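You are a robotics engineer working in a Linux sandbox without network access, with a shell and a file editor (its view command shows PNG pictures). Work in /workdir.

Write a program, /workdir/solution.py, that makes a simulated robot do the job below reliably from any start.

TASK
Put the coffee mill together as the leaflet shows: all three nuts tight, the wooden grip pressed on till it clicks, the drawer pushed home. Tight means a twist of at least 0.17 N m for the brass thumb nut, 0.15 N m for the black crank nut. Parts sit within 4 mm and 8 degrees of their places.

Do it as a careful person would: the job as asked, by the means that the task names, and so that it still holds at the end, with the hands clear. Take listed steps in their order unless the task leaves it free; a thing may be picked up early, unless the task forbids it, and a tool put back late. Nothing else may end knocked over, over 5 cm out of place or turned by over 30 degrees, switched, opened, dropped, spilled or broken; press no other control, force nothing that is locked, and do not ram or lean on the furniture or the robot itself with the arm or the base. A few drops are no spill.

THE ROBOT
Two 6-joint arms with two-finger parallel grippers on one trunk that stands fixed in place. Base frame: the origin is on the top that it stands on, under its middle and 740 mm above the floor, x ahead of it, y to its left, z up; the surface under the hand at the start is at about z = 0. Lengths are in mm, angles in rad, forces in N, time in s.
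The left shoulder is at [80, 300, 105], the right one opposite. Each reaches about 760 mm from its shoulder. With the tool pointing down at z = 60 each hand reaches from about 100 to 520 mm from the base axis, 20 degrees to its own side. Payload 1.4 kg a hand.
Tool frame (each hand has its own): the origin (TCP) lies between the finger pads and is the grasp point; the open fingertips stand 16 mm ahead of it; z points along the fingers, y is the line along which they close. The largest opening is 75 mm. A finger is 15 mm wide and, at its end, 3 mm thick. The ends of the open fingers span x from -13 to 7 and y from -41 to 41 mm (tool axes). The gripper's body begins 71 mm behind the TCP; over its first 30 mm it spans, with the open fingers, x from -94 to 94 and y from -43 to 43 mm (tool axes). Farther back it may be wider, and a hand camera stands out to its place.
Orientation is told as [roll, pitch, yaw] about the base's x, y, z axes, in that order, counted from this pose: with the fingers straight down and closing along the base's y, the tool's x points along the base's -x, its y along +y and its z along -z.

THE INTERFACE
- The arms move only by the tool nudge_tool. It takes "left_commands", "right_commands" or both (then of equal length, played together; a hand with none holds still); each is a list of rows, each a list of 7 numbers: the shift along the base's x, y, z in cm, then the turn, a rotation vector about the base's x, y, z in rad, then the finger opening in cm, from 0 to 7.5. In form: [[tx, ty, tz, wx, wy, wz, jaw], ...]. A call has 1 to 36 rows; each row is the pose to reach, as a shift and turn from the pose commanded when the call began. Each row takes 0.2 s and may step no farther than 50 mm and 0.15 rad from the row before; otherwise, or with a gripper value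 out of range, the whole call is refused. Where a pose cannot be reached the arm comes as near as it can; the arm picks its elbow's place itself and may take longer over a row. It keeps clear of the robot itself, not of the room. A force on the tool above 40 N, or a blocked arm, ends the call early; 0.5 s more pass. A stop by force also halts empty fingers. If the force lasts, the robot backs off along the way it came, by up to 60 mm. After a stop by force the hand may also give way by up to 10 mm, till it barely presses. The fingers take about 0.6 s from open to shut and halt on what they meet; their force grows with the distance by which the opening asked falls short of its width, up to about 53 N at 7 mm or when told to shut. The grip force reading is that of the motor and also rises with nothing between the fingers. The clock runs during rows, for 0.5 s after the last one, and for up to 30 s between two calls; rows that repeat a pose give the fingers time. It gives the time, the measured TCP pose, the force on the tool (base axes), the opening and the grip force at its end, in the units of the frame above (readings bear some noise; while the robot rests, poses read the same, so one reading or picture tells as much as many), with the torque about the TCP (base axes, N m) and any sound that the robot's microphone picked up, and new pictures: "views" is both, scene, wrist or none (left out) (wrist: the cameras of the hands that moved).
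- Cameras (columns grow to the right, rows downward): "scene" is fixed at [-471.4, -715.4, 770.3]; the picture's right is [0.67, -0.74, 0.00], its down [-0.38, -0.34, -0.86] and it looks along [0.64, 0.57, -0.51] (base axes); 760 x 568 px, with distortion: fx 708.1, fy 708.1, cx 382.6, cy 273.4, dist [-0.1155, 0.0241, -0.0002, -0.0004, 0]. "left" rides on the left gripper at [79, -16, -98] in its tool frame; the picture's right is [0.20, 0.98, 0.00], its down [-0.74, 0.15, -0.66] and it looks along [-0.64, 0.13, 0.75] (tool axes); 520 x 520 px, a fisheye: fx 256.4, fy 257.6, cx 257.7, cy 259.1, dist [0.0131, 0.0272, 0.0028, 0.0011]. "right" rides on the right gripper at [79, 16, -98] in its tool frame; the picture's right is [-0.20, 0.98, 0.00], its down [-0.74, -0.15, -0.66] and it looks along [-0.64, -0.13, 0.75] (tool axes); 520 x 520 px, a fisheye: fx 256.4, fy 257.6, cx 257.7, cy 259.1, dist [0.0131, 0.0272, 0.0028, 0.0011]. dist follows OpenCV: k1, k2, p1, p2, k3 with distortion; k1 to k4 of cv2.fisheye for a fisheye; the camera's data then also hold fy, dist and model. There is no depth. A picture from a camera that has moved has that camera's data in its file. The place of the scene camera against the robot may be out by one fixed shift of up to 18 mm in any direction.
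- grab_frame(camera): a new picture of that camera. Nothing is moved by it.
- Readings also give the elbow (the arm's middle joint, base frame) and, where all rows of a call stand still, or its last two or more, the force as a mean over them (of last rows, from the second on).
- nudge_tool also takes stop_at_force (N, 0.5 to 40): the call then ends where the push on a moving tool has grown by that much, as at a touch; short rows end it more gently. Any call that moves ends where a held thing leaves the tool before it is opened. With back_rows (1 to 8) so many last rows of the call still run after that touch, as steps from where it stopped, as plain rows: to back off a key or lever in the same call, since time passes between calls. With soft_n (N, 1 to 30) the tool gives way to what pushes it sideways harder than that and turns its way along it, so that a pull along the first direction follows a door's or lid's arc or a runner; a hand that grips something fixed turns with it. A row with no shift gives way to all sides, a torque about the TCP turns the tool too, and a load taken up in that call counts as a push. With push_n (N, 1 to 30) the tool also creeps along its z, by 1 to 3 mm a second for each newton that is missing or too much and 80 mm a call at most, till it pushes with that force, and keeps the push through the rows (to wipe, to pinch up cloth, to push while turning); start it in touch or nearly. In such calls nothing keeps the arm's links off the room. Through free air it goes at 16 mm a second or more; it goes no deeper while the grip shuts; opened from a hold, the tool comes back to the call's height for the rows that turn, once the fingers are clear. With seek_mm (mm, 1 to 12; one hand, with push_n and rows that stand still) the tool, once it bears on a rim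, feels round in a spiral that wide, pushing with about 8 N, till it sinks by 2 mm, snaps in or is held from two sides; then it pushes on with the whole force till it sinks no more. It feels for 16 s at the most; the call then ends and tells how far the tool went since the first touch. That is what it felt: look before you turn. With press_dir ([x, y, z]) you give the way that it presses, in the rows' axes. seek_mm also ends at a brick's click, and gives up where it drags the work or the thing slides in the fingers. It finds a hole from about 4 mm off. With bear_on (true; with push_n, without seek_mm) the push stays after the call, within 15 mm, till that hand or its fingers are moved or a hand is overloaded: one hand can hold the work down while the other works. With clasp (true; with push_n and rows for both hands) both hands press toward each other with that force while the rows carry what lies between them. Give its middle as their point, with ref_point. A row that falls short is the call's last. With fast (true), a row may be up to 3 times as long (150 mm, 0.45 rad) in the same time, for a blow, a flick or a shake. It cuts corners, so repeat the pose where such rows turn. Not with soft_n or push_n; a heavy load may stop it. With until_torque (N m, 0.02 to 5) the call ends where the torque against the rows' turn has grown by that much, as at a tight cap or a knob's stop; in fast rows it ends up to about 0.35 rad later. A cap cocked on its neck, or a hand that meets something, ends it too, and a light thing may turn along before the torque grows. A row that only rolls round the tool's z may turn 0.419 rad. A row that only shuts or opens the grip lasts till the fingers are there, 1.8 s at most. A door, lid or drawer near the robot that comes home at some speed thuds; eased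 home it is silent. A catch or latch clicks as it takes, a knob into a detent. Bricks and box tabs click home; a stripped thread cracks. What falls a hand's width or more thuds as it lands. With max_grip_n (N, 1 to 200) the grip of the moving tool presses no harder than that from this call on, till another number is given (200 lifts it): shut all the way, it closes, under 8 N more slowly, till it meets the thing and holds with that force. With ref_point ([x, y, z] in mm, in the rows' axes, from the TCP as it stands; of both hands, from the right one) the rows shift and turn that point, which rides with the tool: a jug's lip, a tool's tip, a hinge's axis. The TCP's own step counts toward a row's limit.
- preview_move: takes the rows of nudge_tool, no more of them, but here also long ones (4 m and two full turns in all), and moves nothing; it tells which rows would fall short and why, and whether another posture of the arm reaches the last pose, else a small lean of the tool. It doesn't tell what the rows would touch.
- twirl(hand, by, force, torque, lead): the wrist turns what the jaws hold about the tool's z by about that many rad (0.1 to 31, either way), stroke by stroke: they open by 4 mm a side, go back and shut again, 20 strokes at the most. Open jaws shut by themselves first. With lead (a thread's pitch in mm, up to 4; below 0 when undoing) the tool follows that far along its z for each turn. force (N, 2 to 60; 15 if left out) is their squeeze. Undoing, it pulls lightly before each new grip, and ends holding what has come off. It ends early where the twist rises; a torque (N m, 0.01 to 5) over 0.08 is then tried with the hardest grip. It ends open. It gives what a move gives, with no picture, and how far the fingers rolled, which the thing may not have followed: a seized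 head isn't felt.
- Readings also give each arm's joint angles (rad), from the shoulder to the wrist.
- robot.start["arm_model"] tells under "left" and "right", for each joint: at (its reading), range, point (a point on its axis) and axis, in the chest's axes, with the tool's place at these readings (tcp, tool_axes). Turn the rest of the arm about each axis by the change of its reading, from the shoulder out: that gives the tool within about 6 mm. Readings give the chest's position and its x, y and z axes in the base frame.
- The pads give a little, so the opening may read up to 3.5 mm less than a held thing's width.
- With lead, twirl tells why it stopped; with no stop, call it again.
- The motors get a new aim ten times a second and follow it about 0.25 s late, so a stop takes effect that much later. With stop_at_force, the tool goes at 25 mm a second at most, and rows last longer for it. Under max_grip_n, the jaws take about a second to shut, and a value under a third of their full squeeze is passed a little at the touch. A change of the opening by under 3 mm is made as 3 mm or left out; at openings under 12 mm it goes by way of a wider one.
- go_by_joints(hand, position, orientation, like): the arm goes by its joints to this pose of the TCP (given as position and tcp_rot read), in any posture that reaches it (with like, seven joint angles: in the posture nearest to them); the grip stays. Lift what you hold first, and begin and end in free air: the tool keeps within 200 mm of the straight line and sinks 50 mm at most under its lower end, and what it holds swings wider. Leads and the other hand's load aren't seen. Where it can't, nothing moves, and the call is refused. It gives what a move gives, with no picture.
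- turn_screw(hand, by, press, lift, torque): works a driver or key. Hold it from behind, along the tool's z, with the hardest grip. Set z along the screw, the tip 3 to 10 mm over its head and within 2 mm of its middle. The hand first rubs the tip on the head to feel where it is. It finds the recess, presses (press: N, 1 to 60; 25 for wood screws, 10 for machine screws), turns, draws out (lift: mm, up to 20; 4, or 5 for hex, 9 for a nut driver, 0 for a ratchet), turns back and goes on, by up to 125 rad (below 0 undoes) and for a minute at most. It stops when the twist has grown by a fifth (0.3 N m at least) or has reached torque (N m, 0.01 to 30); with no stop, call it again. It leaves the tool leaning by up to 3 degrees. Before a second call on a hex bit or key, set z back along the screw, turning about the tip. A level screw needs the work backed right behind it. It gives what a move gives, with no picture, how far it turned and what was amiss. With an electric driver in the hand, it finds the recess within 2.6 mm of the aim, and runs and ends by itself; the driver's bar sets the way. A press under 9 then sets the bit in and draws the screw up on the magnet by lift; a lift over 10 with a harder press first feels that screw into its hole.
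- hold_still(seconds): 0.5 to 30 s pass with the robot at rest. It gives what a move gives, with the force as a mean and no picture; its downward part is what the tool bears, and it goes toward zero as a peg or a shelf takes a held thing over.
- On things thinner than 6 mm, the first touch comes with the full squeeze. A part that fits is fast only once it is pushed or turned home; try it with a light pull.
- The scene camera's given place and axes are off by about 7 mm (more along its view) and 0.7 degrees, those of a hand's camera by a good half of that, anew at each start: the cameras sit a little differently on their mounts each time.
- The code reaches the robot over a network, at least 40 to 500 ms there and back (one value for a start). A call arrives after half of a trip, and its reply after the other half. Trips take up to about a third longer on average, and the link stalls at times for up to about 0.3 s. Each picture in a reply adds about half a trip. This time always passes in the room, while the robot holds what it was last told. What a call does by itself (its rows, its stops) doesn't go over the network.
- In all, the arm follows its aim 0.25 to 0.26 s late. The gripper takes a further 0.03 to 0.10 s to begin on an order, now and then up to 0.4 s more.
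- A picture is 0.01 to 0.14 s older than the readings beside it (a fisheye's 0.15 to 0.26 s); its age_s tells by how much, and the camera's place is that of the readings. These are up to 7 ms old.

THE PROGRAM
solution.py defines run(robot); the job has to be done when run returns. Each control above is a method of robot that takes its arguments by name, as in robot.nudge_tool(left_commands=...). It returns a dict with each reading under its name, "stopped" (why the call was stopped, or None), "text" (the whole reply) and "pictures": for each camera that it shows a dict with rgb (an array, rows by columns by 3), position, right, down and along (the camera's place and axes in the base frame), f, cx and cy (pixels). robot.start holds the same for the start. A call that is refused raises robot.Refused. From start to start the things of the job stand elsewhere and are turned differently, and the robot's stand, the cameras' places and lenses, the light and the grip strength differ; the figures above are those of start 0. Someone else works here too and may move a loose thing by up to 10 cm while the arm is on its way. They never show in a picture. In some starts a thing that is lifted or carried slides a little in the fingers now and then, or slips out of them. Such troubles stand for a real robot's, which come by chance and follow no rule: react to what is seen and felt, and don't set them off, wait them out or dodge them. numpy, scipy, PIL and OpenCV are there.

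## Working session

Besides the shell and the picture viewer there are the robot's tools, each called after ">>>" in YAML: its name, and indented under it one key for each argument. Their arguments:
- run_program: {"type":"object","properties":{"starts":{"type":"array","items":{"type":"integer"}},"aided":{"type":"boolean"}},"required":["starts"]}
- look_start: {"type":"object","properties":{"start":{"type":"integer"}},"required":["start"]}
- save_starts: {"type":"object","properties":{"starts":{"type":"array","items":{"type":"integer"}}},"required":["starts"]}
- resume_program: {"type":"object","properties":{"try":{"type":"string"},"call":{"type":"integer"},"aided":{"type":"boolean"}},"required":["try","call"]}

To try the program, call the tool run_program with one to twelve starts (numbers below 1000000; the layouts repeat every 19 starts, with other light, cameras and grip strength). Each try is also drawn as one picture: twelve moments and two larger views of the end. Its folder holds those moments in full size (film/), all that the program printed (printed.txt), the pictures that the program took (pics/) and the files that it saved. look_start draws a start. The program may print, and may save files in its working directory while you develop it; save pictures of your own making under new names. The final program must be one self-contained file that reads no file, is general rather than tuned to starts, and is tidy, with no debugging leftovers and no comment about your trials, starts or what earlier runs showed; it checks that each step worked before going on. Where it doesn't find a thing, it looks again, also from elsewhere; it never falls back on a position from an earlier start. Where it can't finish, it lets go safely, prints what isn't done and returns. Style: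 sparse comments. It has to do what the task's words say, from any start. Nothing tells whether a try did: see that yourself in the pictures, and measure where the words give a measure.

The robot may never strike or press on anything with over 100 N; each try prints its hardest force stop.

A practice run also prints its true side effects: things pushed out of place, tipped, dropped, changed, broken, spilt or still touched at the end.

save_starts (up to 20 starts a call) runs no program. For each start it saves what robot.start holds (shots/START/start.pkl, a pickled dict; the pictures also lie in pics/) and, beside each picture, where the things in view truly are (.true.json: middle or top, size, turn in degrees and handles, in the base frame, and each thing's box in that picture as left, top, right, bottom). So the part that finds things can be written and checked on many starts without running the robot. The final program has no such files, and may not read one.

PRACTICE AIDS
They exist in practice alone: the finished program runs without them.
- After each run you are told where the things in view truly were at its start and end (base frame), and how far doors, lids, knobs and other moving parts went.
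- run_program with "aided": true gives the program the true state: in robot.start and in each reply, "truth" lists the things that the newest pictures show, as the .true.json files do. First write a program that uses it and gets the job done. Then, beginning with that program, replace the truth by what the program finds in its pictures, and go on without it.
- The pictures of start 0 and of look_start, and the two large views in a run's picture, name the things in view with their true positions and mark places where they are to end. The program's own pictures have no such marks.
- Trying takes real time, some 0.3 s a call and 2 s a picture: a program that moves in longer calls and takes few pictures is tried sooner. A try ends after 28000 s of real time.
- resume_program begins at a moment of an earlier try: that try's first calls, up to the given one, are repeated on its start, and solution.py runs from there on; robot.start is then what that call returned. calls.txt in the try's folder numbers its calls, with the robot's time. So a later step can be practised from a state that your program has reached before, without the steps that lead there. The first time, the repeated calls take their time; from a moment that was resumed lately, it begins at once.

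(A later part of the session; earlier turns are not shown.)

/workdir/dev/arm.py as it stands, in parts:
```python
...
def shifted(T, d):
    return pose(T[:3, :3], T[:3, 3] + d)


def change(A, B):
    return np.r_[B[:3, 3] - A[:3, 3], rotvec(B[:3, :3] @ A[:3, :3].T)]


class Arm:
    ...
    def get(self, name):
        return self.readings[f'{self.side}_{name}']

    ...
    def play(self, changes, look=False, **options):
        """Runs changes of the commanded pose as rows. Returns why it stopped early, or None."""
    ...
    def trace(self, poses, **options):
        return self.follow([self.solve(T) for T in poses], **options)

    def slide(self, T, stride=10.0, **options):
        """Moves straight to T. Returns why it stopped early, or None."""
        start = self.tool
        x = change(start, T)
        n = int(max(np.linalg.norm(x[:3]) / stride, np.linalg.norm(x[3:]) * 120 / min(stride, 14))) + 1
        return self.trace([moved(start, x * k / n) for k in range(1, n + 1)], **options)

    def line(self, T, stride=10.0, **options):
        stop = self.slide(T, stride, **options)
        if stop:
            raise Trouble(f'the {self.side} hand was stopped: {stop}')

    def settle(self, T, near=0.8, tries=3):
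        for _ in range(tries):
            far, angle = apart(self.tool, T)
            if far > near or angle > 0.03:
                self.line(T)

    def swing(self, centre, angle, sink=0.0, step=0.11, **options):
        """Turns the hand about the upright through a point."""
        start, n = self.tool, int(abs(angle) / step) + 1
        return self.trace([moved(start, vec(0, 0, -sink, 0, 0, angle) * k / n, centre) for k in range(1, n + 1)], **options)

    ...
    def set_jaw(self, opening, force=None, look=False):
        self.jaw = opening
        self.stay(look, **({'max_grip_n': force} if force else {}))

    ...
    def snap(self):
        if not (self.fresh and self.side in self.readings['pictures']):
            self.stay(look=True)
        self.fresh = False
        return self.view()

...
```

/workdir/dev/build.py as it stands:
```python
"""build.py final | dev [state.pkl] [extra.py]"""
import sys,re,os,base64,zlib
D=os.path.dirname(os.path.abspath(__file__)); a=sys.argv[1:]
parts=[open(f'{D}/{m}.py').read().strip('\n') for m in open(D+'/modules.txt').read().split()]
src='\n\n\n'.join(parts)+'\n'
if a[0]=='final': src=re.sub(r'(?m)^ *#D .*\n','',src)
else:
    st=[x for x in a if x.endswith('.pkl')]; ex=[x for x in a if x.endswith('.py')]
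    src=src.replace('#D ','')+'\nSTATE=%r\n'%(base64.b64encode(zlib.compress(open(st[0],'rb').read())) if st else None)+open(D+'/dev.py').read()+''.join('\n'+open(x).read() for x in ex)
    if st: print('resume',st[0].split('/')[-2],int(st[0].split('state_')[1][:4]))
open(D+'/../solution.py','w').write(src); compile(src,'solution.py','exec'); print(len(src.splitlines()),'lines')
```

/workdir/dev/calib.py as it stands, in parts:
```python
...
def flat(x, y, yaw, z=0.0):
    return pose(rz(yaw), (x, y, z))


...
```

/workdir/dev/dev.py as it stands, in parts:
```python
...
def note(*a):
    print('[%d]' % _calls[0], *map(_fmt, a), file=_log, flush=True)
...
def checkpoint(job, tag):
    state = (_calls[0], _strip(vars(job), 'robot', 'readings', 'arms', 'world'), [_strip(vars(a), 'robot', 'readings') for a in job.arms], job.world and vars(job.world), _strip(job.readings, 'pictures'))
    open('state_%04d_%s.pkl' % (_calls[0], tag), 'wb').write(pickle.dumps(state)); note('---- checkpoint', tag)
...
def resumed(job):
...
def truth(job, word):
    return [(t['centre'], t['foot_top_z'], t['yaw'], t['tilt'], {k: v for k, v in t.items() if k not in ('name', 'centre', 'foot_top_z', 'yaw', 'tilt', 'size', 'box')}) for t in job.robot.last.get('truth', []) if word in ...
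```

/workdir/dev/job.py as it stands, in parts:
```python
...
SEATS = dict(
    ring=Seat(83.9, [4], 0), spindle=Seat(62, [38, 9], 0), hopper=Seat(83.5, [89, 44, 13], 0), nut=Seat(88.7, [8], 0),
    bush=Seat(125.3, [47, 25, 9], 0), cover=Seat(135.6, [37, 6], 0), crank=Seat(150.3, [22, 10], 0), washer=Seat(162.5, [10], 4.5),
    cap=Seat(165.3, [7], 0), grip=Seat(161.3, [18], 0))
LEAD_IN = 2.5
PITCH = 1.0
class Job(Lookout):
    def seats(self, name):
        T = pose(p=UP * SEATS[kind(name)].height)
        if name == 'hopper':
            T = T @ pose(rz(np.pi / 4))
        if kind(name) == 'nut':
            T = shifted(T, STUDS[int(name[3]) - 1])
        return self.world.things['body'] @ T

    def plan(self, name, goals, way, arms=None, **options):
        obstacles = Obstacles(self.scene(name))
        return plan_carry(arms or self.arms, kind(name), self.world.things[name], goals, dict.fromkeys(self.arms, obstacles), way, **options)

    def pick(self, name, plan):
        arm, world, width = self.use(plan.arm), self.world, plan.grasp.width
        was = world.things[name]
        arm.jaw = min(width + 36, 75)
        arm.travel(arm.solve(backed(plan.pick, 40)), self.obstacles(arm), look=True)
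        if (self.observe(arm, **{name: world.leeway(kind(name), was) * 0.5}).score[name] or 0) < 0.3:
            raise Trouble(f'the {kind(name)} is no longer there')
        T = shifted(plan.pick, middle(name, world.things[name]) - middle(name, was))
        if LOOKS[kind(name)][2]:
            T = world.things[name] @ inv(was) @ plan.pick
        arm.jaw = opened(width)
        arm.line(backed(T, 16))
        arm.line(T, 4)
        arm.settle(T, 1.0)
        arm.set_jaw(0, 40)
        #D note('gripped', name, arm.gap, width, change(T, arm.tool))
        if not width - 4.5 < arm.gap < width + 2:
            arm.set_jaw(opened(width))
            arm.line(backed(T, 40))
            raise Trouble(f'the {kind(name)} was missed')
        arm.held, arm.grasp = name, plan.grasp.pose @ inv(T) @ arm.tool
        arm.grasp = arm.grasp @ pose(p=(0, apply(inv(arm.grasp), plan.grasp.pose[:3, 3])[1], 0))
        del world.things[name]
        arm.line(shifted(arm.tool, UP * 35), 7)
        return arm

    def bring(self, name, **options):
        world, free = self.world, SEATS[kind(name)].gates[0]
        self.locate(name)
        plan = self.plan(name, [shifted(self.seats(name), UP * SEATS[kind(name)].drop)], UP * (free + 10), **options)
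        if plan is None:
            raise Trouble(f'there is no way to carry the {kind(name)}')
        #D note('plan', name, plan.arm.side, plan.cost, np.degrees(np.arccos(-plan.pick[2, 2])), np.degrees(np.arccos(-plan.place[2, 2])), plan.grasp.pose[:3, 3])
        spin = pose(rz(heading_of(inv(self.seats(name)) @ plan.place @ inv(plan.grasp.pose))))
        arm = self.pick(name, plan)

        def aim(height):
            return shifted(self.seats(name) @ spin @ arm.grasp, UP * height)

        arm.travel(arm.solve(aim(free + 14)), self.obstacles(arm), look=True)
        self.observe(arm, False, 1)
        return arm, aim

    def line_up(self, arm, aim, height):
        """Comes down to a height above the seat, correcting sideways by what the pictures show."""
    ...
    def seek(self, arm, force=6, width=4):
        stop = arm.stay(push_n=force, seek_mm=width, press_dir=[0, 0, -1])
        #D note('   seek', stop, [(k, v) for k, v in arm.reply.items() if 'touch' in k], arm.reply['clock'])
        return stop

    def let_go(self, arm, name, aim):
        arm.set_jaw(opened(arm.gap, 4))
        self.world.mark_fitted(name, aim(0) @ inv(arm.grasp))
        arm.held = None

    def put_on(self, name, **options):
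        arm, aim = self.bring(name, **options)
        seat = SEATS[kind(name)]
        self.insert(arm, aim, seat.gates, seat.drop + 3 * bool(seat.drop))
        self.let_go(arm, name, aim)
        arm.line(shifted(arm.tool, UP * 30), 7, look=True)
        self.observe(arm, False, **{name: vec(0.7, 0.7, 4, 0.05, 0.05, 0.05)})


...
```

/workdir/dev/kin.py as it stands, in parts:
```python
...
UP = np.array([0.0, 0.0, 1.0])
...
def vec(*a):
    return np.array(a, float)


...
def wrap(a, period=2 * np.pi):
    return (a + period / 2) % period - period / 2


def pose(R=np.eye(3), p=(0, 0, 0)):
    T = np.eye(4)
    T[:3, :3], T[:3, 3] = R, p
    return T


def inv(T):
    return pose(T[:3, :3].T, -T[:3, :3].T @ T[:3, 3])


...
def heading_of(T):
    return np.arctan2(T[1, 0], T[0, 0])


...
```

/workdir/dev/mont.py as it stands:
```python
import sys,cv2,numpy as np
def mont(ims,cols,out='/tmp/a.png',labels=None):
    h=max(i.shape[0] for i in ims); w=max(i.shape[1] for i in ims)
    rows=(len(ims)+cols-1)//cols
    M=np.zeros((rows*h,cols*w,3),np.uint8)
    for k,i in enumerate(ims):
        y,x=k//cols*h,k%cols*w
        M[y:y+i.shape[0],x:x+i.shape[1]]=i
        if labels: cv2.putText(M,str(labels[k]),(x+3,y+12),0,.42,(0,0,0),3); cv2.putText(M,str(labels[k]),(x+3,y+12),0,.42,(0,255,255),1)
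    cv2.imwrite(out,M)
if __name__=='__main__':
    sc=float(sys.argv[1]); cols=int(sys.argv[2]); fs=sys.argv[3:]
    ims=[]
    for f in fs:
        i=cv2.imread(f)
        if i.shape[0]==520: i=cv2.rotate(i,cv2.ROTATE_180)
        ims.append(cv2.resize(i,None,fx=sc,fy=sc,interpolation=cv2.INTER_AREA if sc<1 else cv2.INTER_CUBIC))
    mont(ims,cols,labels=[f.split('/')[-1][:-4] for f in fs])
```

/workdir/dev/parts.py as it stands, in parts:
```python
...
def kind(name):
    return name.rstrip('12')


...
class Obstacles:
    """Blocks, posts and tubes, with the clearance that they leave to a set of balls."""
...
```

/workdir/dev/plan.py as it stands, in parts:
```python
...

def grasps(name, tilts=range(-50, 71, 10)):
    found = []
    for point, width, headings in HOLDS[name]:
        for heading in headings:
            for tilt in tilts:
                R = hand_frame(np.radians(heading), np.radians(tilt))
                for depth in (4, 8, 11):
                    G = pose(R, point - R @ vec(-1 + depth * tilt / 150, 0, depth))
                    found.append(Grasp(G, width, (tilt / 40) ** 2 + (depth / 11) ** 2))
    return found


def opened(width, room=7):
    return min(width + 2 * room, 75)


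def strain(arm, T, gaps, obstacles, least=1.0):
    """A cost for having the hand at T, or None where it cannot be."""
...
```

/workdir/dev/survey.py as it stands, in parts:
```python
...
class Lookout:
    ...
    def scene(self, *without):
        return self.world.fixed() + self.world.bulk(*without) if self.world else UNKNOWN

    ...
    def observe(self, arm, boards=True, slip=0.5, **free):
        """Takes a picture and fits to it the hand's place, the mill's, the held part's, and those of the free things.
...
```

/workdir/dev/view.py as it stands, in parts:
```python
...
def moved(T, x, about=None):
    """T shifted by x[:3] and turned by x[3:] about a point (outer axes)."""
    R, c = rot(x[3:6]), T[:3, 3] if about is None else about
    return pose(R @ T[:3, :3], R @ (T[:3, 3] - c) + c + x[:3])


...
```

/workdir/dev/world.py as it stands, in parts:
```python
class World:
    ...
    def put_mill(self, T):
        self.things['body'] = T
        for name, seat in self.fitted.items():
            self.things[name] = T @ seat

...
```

```bash
cd /workdir/dev; python - <<'E'
s=open('job.py').read()
s=s.replace('''    def put_on(self, name, **options):''','''    def screw_on(self, name, obstacles):
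        centre = self.seats(name)[:3, 3]

        def span(arm, T, width):
            turns = np.arange(0, 3.5, 0.2)
            for angle, further in zip(turns, turns[1:]):
                if strain(arm, moved(T, vec(0, 0, 0, 0, 0, -further), centre), [width, opened(width)], obstacles, 2) is None:
                    return angle
            return turns[-1]

        def effort(arm, T, grasp):
            angle = span(arm, T, grasp.width)
            return 9 / angle if angle > 0.7 else None

        arm, aim = self.bring(name, choices=grasps(kind(name), range(10, 50, 5), [8]), extra=effort)
        width = arm.gap
        stroke = span(arm, aim(0), width)
        #D note('stroke', stroke)
        self.line_up(arm, aim, SEATS[kind(name)].gates[0] + 2)
        arm.slide(aim(2), 2, stop_at_force=7)
        #D note('   down', change(aim(0), arm.tool), arm.get('contact_force'))
        self.seek(arm)
        #D note('   sought', change(aim(0), arm.tool), arm.get('contact_force'))
        arm.play([np.zeros(6)] * 6, soft_n=1)
        #D note('   eased', change(aim(0), arm.tool), arm.get('contact_force'))
        height = SEATS[kind(name)].gates[0] - LEAD_IN
        for k in range(int(55 / stroke)):
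            centre = self.seats(name)[:3, 3]
            stop = arm.swing(centre, -stroke, stroke / 2 / np.pi * PITCH + (k == 0), until_torque=0.12)
            #D note('   turn', k, stop and stop[:30], (arm.part @ pose())[:3, 3] - centre, arm.get('contact_force'), arm.get('torque')[2], arm.gap)
            height = max(height - stroke / 2 / np.pi * PITCH, 0)
            arm.set_jaw(opened(width))
            back = wrap(heading_of(aim(0) @ inv(arm.tool)) - stroke / 2) + stroke / 2
            arm.trace([moved(aim(height), vec(0, 0, 0, 0, 0, -a), centre) for a in np.linspace(back, 0, int(abs(back) / 0.11) + 2)])
            arm.settle(aim(height), 1.5, 1)
            arm.set_jaw(0, 60 if stop else 15)
            if stop:
                break
        #D arm.snap(); note('   seated', [t[:4] for t in truth(self, 'nut') if t[0][2] > 50]); checkpoint(self, 'seated')
        stop = arm.swing(centre, -min(stroke, 1.0), step=0.028, until_torque=0.3)
        #D note('   tight', stop, heading_of(aim(0) @ inv(arm.tool)), arm.get('torque'))
        arm.jaw = opened(width)
        self.let_go(arm, name, aim)
        arm.line(shifted(arm.tool, UP * 30), 7, look=True)
        #D note('   after', [t[:4] for t in truth(self, 'nut') if t[0][2] > 50])
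        self.observe(arm, False, **{name: vec(0.7, 0.7, 4, 0.05, 0.05, 0.05)})

    def put_on(self, name, **options):''')
s=s.replace('''arm.set_jaw(opened(arm.gap, 4))
        self.world.mark''','''arm.set_jaw(max(arm.jaw, opened(arm.gap, 4)))
        self.world.mark''')
open('job.py','w').write(s)
s=open('plan.py').read()
s=s.replace("def grasps(name, tilts=range(-50, 71, 10)):","def grasps(name, tilts=range(-50, 71, 10), depths=(4, 8, 11)):").replace("for depth in (4, 8, 11):","for depth in depths:")
open('plan.py','w').write(s)
E
cat > x1.py <<'E'
def _run(robot):
    job = resumed(Job(robot)); robot = job.robot; w = job.world
    w.fitted['spindle'][2, 3] = 62; w.put_mill(flat(*w.things['body'][:2, 3], heading_of(w.things['body'])))
    for n in ('nut1', 'nut2'):
        job.screw_on(n, Obstacles(job.scene(n))); checkpoint(job, n + 'done')
    for n in ('bush', 'cover'):
        job.put_on(n); note(n, [t[:4] for t in truth(job, n)]); checkpoint(job, n + 'done')
E
python build.py dev ../runs/012_start3/state_0176_end.pkl x1.py
```

```text
resume 012_start3 176
1807 lines
```

>>> resume_program:
  try: "012_start3"
  call: 176
  aided: true

```text
start 3: the program ran to its end; ended at 395 s after 19 calls; force stops 0; side effects: mill nut1 is still touched; picture: runs/022_start3/film.png
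truly, at the start (base frame, mm): coffee mill body middle [269.0, 71.0, 49.0], turned -93.0 degrees; ring burr middle [225.0, 187.0, 16.0], turned 28.0 degrees; burr spindle middle [230.0, 295.0, 64.0], turned -90.0 degrees; copper hopper middle [360.0, 247.0, 34.0], turned 150.0 degrees; spindle bush middle [185.0, -182.0, 17.0], turned -90.0 degrees; hopper cover middle [277.0, -110.0, 15.0], turned -90.0 degrees; mill crank middle [340.0, -177.0, 23.0], turned -90.0 degrees; brass washer middle [280.0, -245.0, 18.0], turned -90.0 degrees; grounds drawer middle [172.0, 389.0, 30.0], turned 175.0 degrees; brass thumb nut middle [342.0, -51.0, 18.0], turned -25.0 degrees; brass thumb nut middle [227.0, -184.0, 18.0], turned 37.0 degrees; black crank nut middle [282.0, -46.0, 20.0], turned -9.0 degrees; wooden crank grip middle [406.0, -174.0, 13.0], turned -83.0 degrees; table football ball middle [354.0, -357.0, 22.0], turned 106.0 degrees; small ball dish middle [354.0, -357.0, 10.0], turned -74.0 degrees; burr board middle [280.0, 300.0, 17.0], turned -90.0 degrees
truly, at the end (base frame, mm): coffee mill body middle [269.0, 71.0, 49.0], turned -93.0 degrees; burr spindle middle [268.0, 71.0, 118.0], turned -150.0 degrees; copper hopper middle [269.0, 72.0, 110.0], turned 131.0 degrees; spindle bush middle [185.0, -182.0, 17.0], turned -91.0 degrees; hopper cover middle [277.0, -110.0, 15.0], turned -90.0 degrees; mill crank middle [340.0, -177.0, 23.0], turned -90.0 degrees; brass washer middle [280.0, -245.0, 18.0], turned -90.0 degrees; grounds drawer middle [172.0, 389.0, 30.0], turned 175.0 degrees; brass thumb nut middle [342.0, -51.0, 18.0], turned -25.0 degrees; brass thumb nut middle [313.0, 21.0, 104.0], turned 121.0 degrees; black crank nut middle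 [282.0, -46.0, 20.0], turned -9.0 degrees; wooden crank grip middle [406.0, -174.0, 13.0], turned -83.0 degrees; crank board middle [280.0, -160.0, 10.0], turned -90.0 degrees; coffee mill leaflet middle [568.0, 74.0, 133.0], turned -91.0 degrees; burr board middle [280.0, 300.0, 17.0], turned -90.0 degrees; table football ball middle [354.0, -357.0, 22.0], turned 106.0 degrees
solution.py:1698: RuntimeWarning: divide by zero encountered in scalar divide
  for k in range(int(55 / stroke)):
    job.screw_on(n, Obstacles(job.scene(n))); checkpoint(job, n + 'done')
    ~~~~~~~~~~~~^^^^^^^^^^^^^^^^^^^^^^^^^^^^
  File "solution.py", line 1698, in screw_on
    for k in range(int(55 / stroke)):
                   ~~~^^^^^^^^^^^^^
OverflowError: cannot convert float infinity to integer
```

```bash
cd /workdir; cat runs/022*/log.txt | cut -c1-260; cut -c1-250 runs/022*/trace.txt | tail -8
```

```text
[178] obs [-0.71 -0.75  0.94][-0.2 -0.1 -0.4] mill [-1.08 -0.86  0.  ] spi:33 hop:55 bod:44 boa:59
[178] locate nut1 [(0.48 2.20 0) (0.48 2.10 0) (0.48 2.10 0) (0.48 2.00 0)]
[178] plan nut1 left 6.23 15.48 15.00 [-2.26  0.   21.68]
[180] obs [-1.24 -0.62 -3.01][ 0.4 -0.3 -0.2] mill [0. 0. 0.] (nut1 [-0.62  0.02  0.1 ][ 0.4  0.2 -0.1]) nut:57
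[186] gripped nut1 23.80 24.30 [-0.33 -0.92  1.5 ][-0.2 -0.1 -0.2]
[188] obs [-0.37 -0.21 -3.04][ 0.4 -0.   0. ] mill [ 0.83  0.48 -0.  ] nut1 [-3.83  0.27 -1.7 ][-0.2  0.7  0.1] -1.00 spi:32 hop:49 bod:51 nut:58
[188] stroke 0.00
[189] obs [-0.09  0.49 -3.1 ][0.5 0.3 0.1] mill [ 0.21 -1.11 -0.01] nut1 [ 0.05  0.03 -0.05][-0.   0.4 -0. ] -1.61 spi:32 hop:48 bod:51 nut:57
[189]    off [0.09 3.75 1.76][0.3 0.6 0.6]
[190] obs [ 0.27  0.1  -2.41][0.3 0.  0. ] mill [-0.61 -0.22 -0.  ] nut1 [ 0.05  0.01 -0.04][-0.   0.3  0. ] -1.79 spi:32 hop:49 bod:51 nut:53
[190]    off [0.87 0.99 1.55][0.1 0.2 0.3]
[191] obs [-0.08 -0.01 -3.04][0.4 0.  0. ] mill [0.18 0.02 0.  ] nut1 [ 0.01  0.01 -0.05][-0.   0.1  0. ] -1.58 spi:34 hop:49 bod:49 nut:54
[191]    off [ 1.23 -0.32 -0.54][-0.1  0.   0.2]
[192] obs [ 0.07 -0.28 -3.13][0.2 0.  0. ] mill [-0.16  0.63 -0.  ] nut1 [-0.01  0.01 -0.05][-0.   0.2 -0. ] -1.37 spi:34 hop:49 bod:49 nut:53
[192]    off [-0.76 -0.69 -0.19][ 0.2 -0.1 -0.2]
[193]    down [ 0.17 -0.87  5.63][-0.1 -0.3 -0.1] [-2.90 3.70 -2.60]
[194]    seek None [(the left tool went since the first touch [-0.10 -0.10 -2.80])] 392.90
[194]    sought [ 1.3  -0.93  0.48][ 0.5 -2.1 -0.3] [-0.40 1.00 3.80]
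[195]    eased [ 1.1  -0.93  0.45][ 0.4 -2.1 -0.4] [2.20 -2.00 5.30]
[195] Traceback (most recent call last):
  File "solution.py", line 1795, in run
    try: _run(robot)
         ~~~~^^^^^^^
  File "solution.py", line 1805, in _run
    job.screw_on(n, Obstacles(job.scene(n))); checkpoint(job, n + 'done')
    ~~~~~~~~~~~~^^^^^^^^^^^^^^^^^^^^^^^^^^^^
  File "solution.py", line 1698, in screw_on
    for k in range(int(55 / stroke)):
                   ~~~^^^^^^^^^^^^^
OverflowError: cannot convert float infinity to integer

[195] ---- checkpoint crash
188 nudge_tool left (16, [8.95, 21.17, 6.46, 0.03, 0.08, 1.56, 0.0]) {'views': 'wrist'} [307.4, 16.2, 134.5] [1.7, -2.4, 1.1] [-0.03, 0.02, -0.05] 23.8 None {}
189 nudge_tool left (4, [-0.1, -0.66, -0.87, -0.01, -0.04, -0.0, 0.0]) {'views': 'wrist'} [304.3, 13.1, 125.8] [4.1, -2.9, 0.6] [0.05, 0.06, -0.07] 23.8 None {}
190 nudge_tool left (2, [-0.04, -0.24, -0.25, 0.01, -0.01, -0.03, 0.0]) {'views': 'wrist'} [303.8, 10.3, 124.9] [-2.1, 2.2, -1.4] [0.01, 0.06, 0.03] 23.8 None {}
191 nudge_tool left (2, [-0.07, -0.06, -0.01, -0.0, -0.01, -0.01, 0.0]) {'views': 'wrist'} [304.7, 9.1, 123.5] [3.2, -3.0, -0.2] [-0.01, 0.06, 0.03] 23.8 None {}
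192 nudge_tool left (2, [-0.32, 0.27, -0.01, 0.01, 0.01, -0.0, 0.0]) {'views': 'wrist'} [302.3, 9.6, 123.8] [-1.0, 2.6, -2.9] [-0.06, -0.01, 0.03] 23.8 None {}
193 nudge_tool left (4, [0.2, -0.3, -0.75, -0.02, -0.0, 0.01, 0.0]) {'views': 'none', 'stop_at_force': 7} [303.2, 9.4, 119.7] [-2.9, 3.7, -2.6] [-0.02, 0.03, 0.01] 23.8 stopped in row 4 (left hand): the force on the tool changed by as much as was ask
194 nudge_tool left (2, [0.0, 0.0, 0.0, 0.0, 0.0, 0.0, 0.0]) {'views': 'none', 'push_n': 6, 'seek_mm': 4, 'press_dir': [0, 0, -1]} [304.2, 9.3, 114.6] [-0.4, 1.0, 3.8] [0.01, -0.18, -0.04] 23.5 None {'the left tool went since the first touch': [-0.1,
195 nudge_tool left (6, [0.0, 0.0, 0.0, 0.0, 0.0, 0.0, 0.0]) {'views': 'none', 'soft_n': 1} [304.0, 9.3, 114.6] [2.2, -2.0, 5.3] [0.11, -0.05, -0.03] 23.5 None {}
```

```bash
cd /workdir/runs/022*; python ../../dev/mont.py 0.8 3 o0180*.png o0188*.png o0192*.png
```

```text
(no output)
```

View /tmp/a.png

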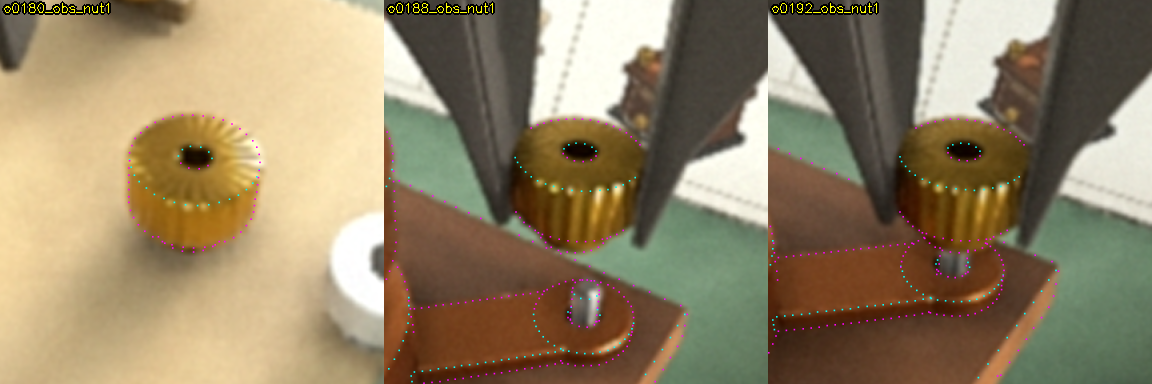

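```bash
cd /workdir/dev; python - <<'E'
s=open('job.py').read()
a=s.index("        arm, aim = self.bring(name, choices=grasps(kind(name), range(10, 50"); b=s.index("        #D arm.snap(); note('   seated'")
s=s[:a]+'''        arm, aim, plan = self.bring(name, choices=grasps(kind(name), range(10, 50, 5), [8]), extra=effort)
        width, stroke = plan.grasp.width, span(arm, plan.place, plan.grasp.width)
        #D note('stroke', stroke)
        self.line_up(arm, aim, SEATS[kind(name)].gates[0] + 2)
        arm.slide(aim(2), 2, stop_at_force=7)
        #D note('   down', change(aim(0), arm.tool), arm.get('contact_force'))
        self.seek(arm)
        #D note('   sought', change(aim(0), arm.tool), arm.get('contact_force'))
        height, angle = SEATS[kind(name)].gates[0] - LEAD_IN, span(arm, aim(5), width)
        arm.grasp = plan.grasp.pose
        for k in range(int(55 / stroke)):
            centre, sink = self.seats(name)[:3, 3], angle / 2 / np.pi * PITCH
            stop = arm.swing(centre, -angle, sink + 0.8 if k else -1.0, until_torque=0.12)
            #D note('   turn', k, stop and stop[:30], (arm.part @ pose())[:3, 3] - centre, arm.get('contact_force'), arm.get('torque')[2], arm.gap)
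            height, angle = max(height - sink, 0), stroke
            arm.set_jaw(opened(width))
            back = wrap(heading_of(aim(0) @ inv(arm.tool)) - stroke / 2) + stroke / 2
            arm.trace([moved(aim(height), vec(0, 0, 0, 0, 0, -a), centre) for a in np.linspace(back, 0, int(abs(back) / 0.11) + 2)])
            arm.settle(aim(height), 1.5, 1)
            arm.set_jaw(0, 60 if stop else 15)
            if stop:
                break
'''+s[b:]
s=s.replace("        return arm, aim\n","        return arm, aim, plan\n").replace("arm, aim = self.bring(name, **options)","arm, aim, _ = self.bring(name, **options)")
s=s.replace("""        del world.things[name]
        arm.line(shifted(arm.tool, UP * 35), 7)""","""        del world.things[name]
        #D g = arm.grasp; self.observe(arm, True, 2); note('in hand before lift', change(inv(g), inv(arm.grasp))); arm.grasp = g
        arm.line(shifted(arm.tool, UP * 35), 7)""")
open('job.py','w').write(s)
E
python build.py dev ../runs/012_start3/state_0176_end.pkl x1.py
```

```text
resume 012_start3 176
1806 lines
```

>>> resume_program:
  try: "012_start3"
  call: 176
  aided: true

```text
start 3: the program ran to its end; ended at 397 s after 21 calls; force stops 0; side effects: mill nut1 is still touched; mill hopper is still touched; picture: runs/023_start3/film.png
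truly, at the start (base frame, mm): coffee mill body middle [269.0, 71.0, 49.0], turned -93.0 degrees; ring burr middle [225.0, 187.0, 16.0], turned 28.0 degrees; burr spindle middle [230.0, 295.0, 64.0], turned -90.0 degrees; copper hopper middle [360.0, 247.0, 34.0], turned 150.0 degrees; spindle bush middle [185.0, -182.0, 17.0], turned -90.0 degrees; hopper cover middle [277.0, -110.0, 15.0], turned -90.0 degrees; mill crank middle [340.0, -177.0, 23.0], turned -90.0 degrees; brass washer middle [280.0, -245.0, 18.0], turned -90.0 degrees; grounds drawer middle [172.0, 389.0, 30.0], turned 175.0 degrees; brass thumb nut middle [342.0, -51.0, 18.0], turned -25.0 degrees; brass thumb nut middle [227.0, -184.0, 18.0], turned 37.0 degrees; black crank nut middle [282.0, -46.0, 20.0], turned -9.0 degrees; wooden crank grip middle [406.0, -174.0, 13.0], turned -83.0 degrees; table football ball middle [354.0, -357.0, 22.0], turned 106.0 degrees; small ball dish middle [354.0, -357.0, 10.0], turned -74.0 degrees; burr board middle [280.0, 300.0, 17.0], turned -90.0 degrees
truly, at the end (base frame, mm): coffee mill body middle [268.0, 71.0, 49.0], turned -94.0 degrees; burr spindle middle [268.0, 71.0, 118.0], turned -150.0 degrees; copper hopper middle [268.0, 72.0, 110.0], turned 130.0 degrees; spindle bush middle [185.0, -182.0, 17.0], turned -91.0 degrees; hopper cover middle [277.0, -110.0, 15.0], turned -90.0 degrees; mill crank middle [340.0, -177.0, 23.0], turned -90.0 degrees; brass washer middle [280.0, -245.0, 18.0], turned -90.0 degrees; grounds drawer middle [172.0, 389.0, 30.0], turned 175.0 degrees; brass thumb nut middle [342.0, -51.0, 18.0], turned -25.0 degrees; brass thumb nut middle [312.0, 20.0, 105.0], turned 120.0 degrees; black crank nut middle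 [282.0, -46.0, 20.0], turned -9.0 degrees; wooden crank grip middle [406.0, -174.0, 13.0], turned -83.0 degrees; crank board middle [280.0, -160.0, 10.0], turned -90.0 degrees; coffee mill leaflet middle [568.0, 74.0, 133.0], turned -91.0 degrees; table football ball middle [354.0, -357.0, 22.0], turned 106.0 degrees; burr board middle [280.0, 300.0, 17.0], turned -90.0 degrees
    return self._answer()
           ~~~~~~~~~~~~^^
Refused: row 1 steps farther than a row can; nothing moved
```

```bash
cd /workdir; cat runs/023*/log.txt | cut -c1-230 | grep -v "turn [1-9]"
```

```text
[178] obs [-0.81 -0.03  0.79][-0.3 -0.1 -0.3] mill [-1.08 -1.14  0.  ] spi:31 hop:53 bod:43 boa:64
[178] locate nut1 [(0.47 2.00 0) (0.46 1.90 0) (0.46 1.90 0) (0.45 1.80 0)]
[178] plan nut1 left 6.27 14.92 15.00 [-2.26  0.   21.68]
[180] obs [-1.01 -0.87 -2.87][ 0.2 -0.2 -0.1] mill [0. 0. 0.] (nut1 [-0.13 -0.15  0.11][ 0.2  0.1 -0.1]) nut:54
[186] gripped nut1 23.80 24.30 [ 0.63 -0.48  0.46][-0.2  0.1  0.1]
[187] obs [-2.35  1.56 -2.34][ 0.3  0.2 -0.4] mill [0. 0. 0.] nut1 [-4.72  0.08 -2.79][-0.2 -0.2  0.1] -0.96 nut:55
[187] in hand before lift [-4.78  0.15 -2.77][-0.2 -0.2  0.1]
[189] obs [-0.59  0.14 -3.29][0.7 0.3 0.1] mill [ 1.32 -0.32 -0.01] nut1 [-3.59 -0.27 -0.34][ 0.1  9.4 -0.1] 1.68 spi:33 hop:50 bod:53 nut:22
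[189] stroke 2.00
[190] obs [ 0.11  0.15 -2.6 ][0.4 0.1 0. ] mill [-0.25 -0.33 -0.01] nut1 [ 0.19 -0.    0.05][-0.   1.1  0. ] -0.32 spi:40 hop:49 bod:44 nut:19
[190]    off [1.23 0.42 3.62][-0.7  0.9  0.4]
[191] obs [ 0.2  -0.12 -2.8 ][ 0.2 -0.2 -0. ] mill [-0.45  0.27  0.  ] nut1 [-0.24 -0.02 -0.04][-0.  0.  0.] 0.70 spi:49 hop:51 bod:44 nut:19
[191]    off [ 0.32 -0.71  1.25][-0.2 -0.2  0.2]
[192] obs [-0.02 -0.23 -2.34][ 0.4 -0.4  0. ] mill [0.05 0.52 0.  ] nut1 [-0.09 -0.02  0.01][-0.   0.2  0. ] 0.78 spi:48 hop:50 bod:44 nut:16
[192]    off [ 0.37 -0.17  0.76][-0.  -0.1  0.2]
[193]    down [-0.51 -1.53  3.42][-0.1 -0.2 -0. ] [2.20 -3.00 3.40]
[194]    seek None [(the left tool went since the first touch [0.20 -0.20 -3.50])] 394.90
[194]    sought [-1.98 -1.94 -1.06][-0.4 -4.7 -0.7] [5.10 -4.20 6.80]
[195]    turn 0 None [-0.63 -1.5  -1.3 ] [3.00 0.50 -0.80] -0.03 23.80
[197] Traceback (most recent call last):
  File "solution.py", line 1794, in run
    try: _run(robot)
         ~~~~^^^^^^^
  File "solution.py", line 1804, in _run
    job.screw_on(n, Obstacles(job.scene(n))); checkpoint(job, n + 'done')
    ~~~~~~~~~~~~^^^^^^^^^^^^^^^^^^^^^^^^^^^^
  File "solution.py", line 1704, in screw_on
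    arm.trace([moved(aim(height), vec(0, 0, 0, 0, 0, -a), centre) for a in np.linspace(back, 0, int(abs(back) / 0.11) + 2)])
    ~~~~~~~~~^^^^^^^^^^^^^^^^^^^^^^^^^^^^^^^^^^^^^^^^^^^^^^^^^^^^^^^^^^^^^^^^^^^^^^^^^^^^^^^^^^^^^^^^^^^^^^^^^^^^^^^^^^^^^^^
  File "solution.py", line 756, in trace
    return self.follow([self.solve(T) for T in poses], **options)
           ~~~~~~~~~~~^^^^^^^^^^^^^^^^^^^^^^^^^^^^^^^^^^^^^^^^^^^
  File "solution.py", line 751, in follow
    stop = self.play(changes + changes[-1:] * look, look, **options)
  File "solution.py", line 733, in play
    reply = self.robot.nudge_tool(**{self.side + '_commands': rows}, views=views, **options)
  File "solution.py", line 1756, in call
    r = getattr(s.robot, name)(**kw)
    return self._answer()
           ~~~~~~~~~~~~^^
Refused: row 1 steps farther than a row can; nothing moved

[197] ---- checkpoint crash
```

```bash
cd /workdir/runs/023*; python ../../dev/mont.py 0.7 4 o0180*.png o0187*.png o0189*.png o0192*.png ../021*/o0180*.png ../021*/o0187*.png ../022*/o0188*.png;  sed -n 3,12p trace.txt | cut -c1-220; sed -n 3,10p ../021*/trace.txt | cut -c1-220
```

```text
179 nudge_tool right (15, [-0.54, -31.18, 17.26, -0.01, -0.45, -1.38, 7.5]) {'views': 'none'} [265.4, -495.5, 266.3] [1.8, -0.7, -0.5] [-0.09, 0.0, 0.01] 74.8 None {}
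180 nudge_tool left (34, [-5.25, -68.27, -19.2, 0.05, 0.37, -2.04, 6.03]) {'views': 'wrist'} [215.3, -188.7, 76.4] [-0.2, 0.1, 1.2] [0.01, -0.01, 0.04] 60.9 None {}
181 nudge_tool left (3, [0.36, -0.35, -2.34, 0.01, 0.01, 0.01, 3.83]) {'views': 'none'} [217.5, -187.5, 53.2] [-1.4, -1.0, 1.3] [0.06, -0.03, 0.01] 38.8 None {}
182 nudge_tool left (5, [0.27, -1.03, -1.48, -0.01, -0.01, 0.01, 3.83]) {'views': 'none'} [220.0, -198.6, 37.4] [0.5, -0.9, 1.2] [0.04, 0.02, -0.02] 38.8 None {}
183 nudge_tool left (1, [-0.41, 0.49, 0.05, 0.01, 0.02, -0.01, 3.83]) {'views': 'none'} [219.2, -196.8, 35.0] [2.1, -8.8, 3.0] [0.06, -0.02, 0.0] 38.8 None {}
184 nudge_tool left (1, [-0.09, 0.28, 0.29, 0.01, 0.0, 0.0, 3.83]) {'views': 'none'} [217.6, -195.3, 38.5] [2.3, -5.4, 0.9] [-0.02, -0.06, -0.02] 38.8 None {}
185 nudge_tool left (1, [0.28, -0.16, -0.01, -0.01, -0.0, -0.01, 3.83]) {'views': 'none'} [218.2, -192.5, 36.4] [-0.3, 0.1, -1.1] [0.07, -0.01, 0.07] 38.8 None {}
186 nudge_tool left (2, [0.0, 0.0, 0.0, 0.0, 0.0, 0.0, 0.0]) {'views': 'none', 'max_grip_n': 40} [218.6, -194.7, 38.5] [-2.4, 4.2, -3.3] [-0.01, 0.0, 0.06] 23.8 None {}
187 nudge_tool left (2, [0.0, 0.0, 0.0, 0.0, 0.0, 0.0, 0.0]) {'views': 'wrist'} [218.6, -194.8, 38.6] [-2.7, 3.2, -2.3] [-0.01, -0.03, 0.02] 23.8 None {}
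188 nudge_tool left (6, [0.01, 0.37, 3.29, 0.02, 0.01, -0.0, 0.0]) {'views': 'none'} [219.2, -193.1, 73.0] [-2.5, 7.3, -2.5] [-0.05, -0.03, 0.03] 23.8 None {}
179 nudge_tool right (15, [-0.54, -31.18, 17.24, -0.01, -0.45, -1.38, 7.5]) {'views': 'none'} [265.5, -495.6, 266.9] [-0.6, 1.5, -2.7] [-0.06, -0.01, -0.01] 74.8 None {}
180 nudge_tool left (34, [-5.34, -68.37, -19.2, 0.02, 0.38, -1.96, 6.03]) {'views': 'wrist'} [214.4, -186.8, 75.0] [0.7, -2.3, 1.7] [0.02, -0.03, 0.02] 60.9 None {}
181 nudge_tool left (3, [0.52, -0.33, -2.36, 0.0, 0.0, -0.0, 3.83]) {'views': 'none'} [217.5, -189.4, 53.1] [0.2, 1.5, 1.1] [0.05, -0.03, 0.0] 38.8 None {}
182 nudge_tool left (5, [0.15, -0.46, -1.72, 0.0, -0.01, -0.0, 3.83]) {'views': 'none'} [217.9, -194.3, 35.6] [0.0, -0.2, 1.7] [0.07, 0.03, -0.03] 38.8 None {}
183 nudge_tool left (1, [-0.11, 0.18, 0.17, 0.0, 0.02, -0.0, 3.83]) {'views': 'none'} [219.8, -196.0, 36.5] [-3.1, 8.4, -1.4] [0.0, -0.04, 0.04] 38.8 None {}
184 nudge_tool left (1, [-0.07, 0.27, 0.09, 0.01, -0.01, 0.01, 3.83]) {'views': 'none'} [218.0, -194.4, 37.7] [-2.2, 7.0, -1.0] [-0.05, 0.02, -0.03] 38.8 None {}
185 nudge_tool left (2, [0.0, 0.0, 0.0, 0.0, 0.0, 0.0, 0.0]) {'views': 'none', 'max_grip_n': 40} [217.8, -193.5, 37.4] [-1.8, 8.0, 1.0] [-0.03, 0.02, -0.02] 23.5 None {}
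186 nudge_tool left (6, [0.18, 0.19, 3.33, 0.01, 0.0, -0.0, 0.0]) {'views': 'none'} [219.5, -192.0, 69.8] [-2.5, 7.5, -1.7] [-0.04, 0.0, -0.02] 23.5 None {}
```

View /tmp/a.png

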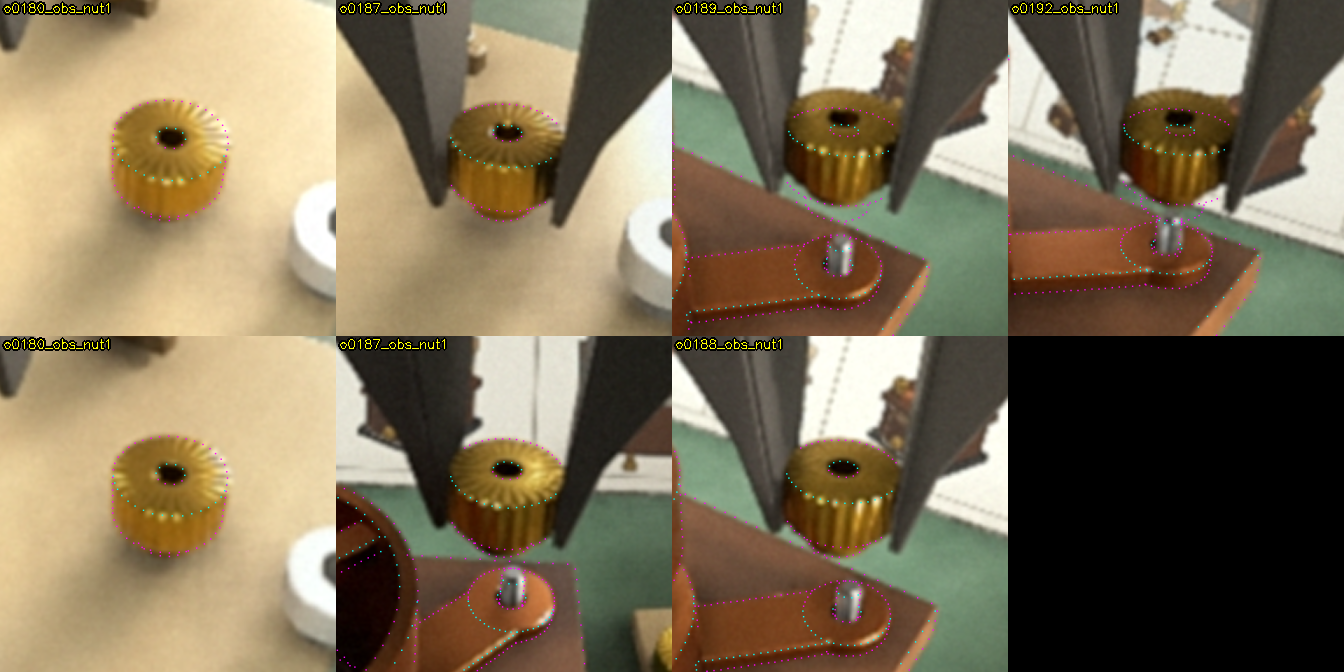

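```bash
cd /workdir/runs/023*; ls pics | head -20; python ../../dev/mont.py 1 2 pics/*left*.png 2>/dev/null; python ../../dev/mont.py 1 2 $(ls pics/*left*.png | head -2); sed -n 3,11p ../022*/trace.txt | cut -c1-220; cat $(ls pics/*left*.json | head -1) | cut -c1-600
```

```text
211_left.json
211_left.png
213_right.json
213_right.png
216_left.json
216_left.png
223_left.json
223_left.png
226_left.json
226_left.png
227_left.json
227_left.png
228_left.json
228_left.png
229_left.json
229_left.png
179 nudge_tool right (15, [-0.54, -31.18, 17.26, -0.01, -0.45, -1.38, 7.5]) {'views': 'none'} [265.4, -495.0, 266.7] [0.7, -0.2, -1.5] [-0.09, -0.01, 0.01] 74.8 None {}
180 nudge_tool left (34, [-5.38, -68.28, -19.19, 0.03, 0.36, -2.0, 6.03]) {'views': 'wrist'} [213.1, -186.6, 75.9] [-2.4, 6.8, -1.5] [0.02, -0.01, 0.03] 60.9 None {}
181 nudge_tool left (3, [0.54, -0.54, -2.34, -0.0, -0.0, -0.01, 3.83]) {'views': 'none'} [217.4, -190.4, 53.7] [-0.6, -0.1, 1.1] [0.0, -0.02, 0.04] 38.8 None {}
182 nudge_tool left (4, [0.18, -0.41, -1.69, 0.01, -0.01, -0.0, 3.83]) {'views': 'none'} [217.8, -194.5, 35.4] [-2.0, 8.0, -0.7] [0.03, 0.08, 0.02] 38.8 None {}
183 nudge_tool left (1, [-0.12, 0.09, 0.28, 0.0, 0.01, 0.02, 3.83]) {'views': 'none'} [218.9, -197.0, 38.7] [-2.4, 7.3, -1.6] [-0.06, -0.03, -0.02] 38.8 None {}
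184 nudge_tool left (1, [-0.14, 0.24, 0.01, 0.0, 0.02, -0.0, 3.83]) {'views': 'none'} [218.5, -193.5, 35.5] [1.6, -5.8, 0.7] [0.02, -0.06, -0.01] 38.8 None {}
185 nudge_tool left (1, [-0.05, -0.12, 0.32, -0.0, -0.01, -0.0, 3.83]) {'views': 'none'} [216.7, -194.2, 36.6] [3.3, -7.6, 1.2] [0.0, 0.01, -0.01] 38.8 None {}
186 nudge_tool left (2, [0.0, 0.0, 0.0, 0.0, 0.0, 0.0, 0.0]) {'views': 'none', 'max_grip_n': 40} [217.4, -195.4, 39.9] [-0.8, 2.5, -2.4] [-0.06, -0.04, -0.03] 23.8 None {}
187 nudge_tool left (6, [0.13, 0.09, 3.19, 0.01, 0.0, -0.01, 0.0]) {'views': 'none'} [219.6, -196.2, 73.3] [-2.4, 7.3, -2.7] [-0.09, -0.02, 0.01] 23.8 None {}
{"position": [183.7, 137.7, 229.0], "right": [0.6197, 0.7768, -0.1116], "down": [0.4007, -0.1909, 0.8961], "along": [0.6748, -0.6001, -0.4296], "f": 256.4, "cx": 257.7, "cy": 259.1, "fy": 257.6, "dist": [0.0131, 0.0272, 0.0028, 0.0011], "model": "fisheye", "age_s": 0.194}
```

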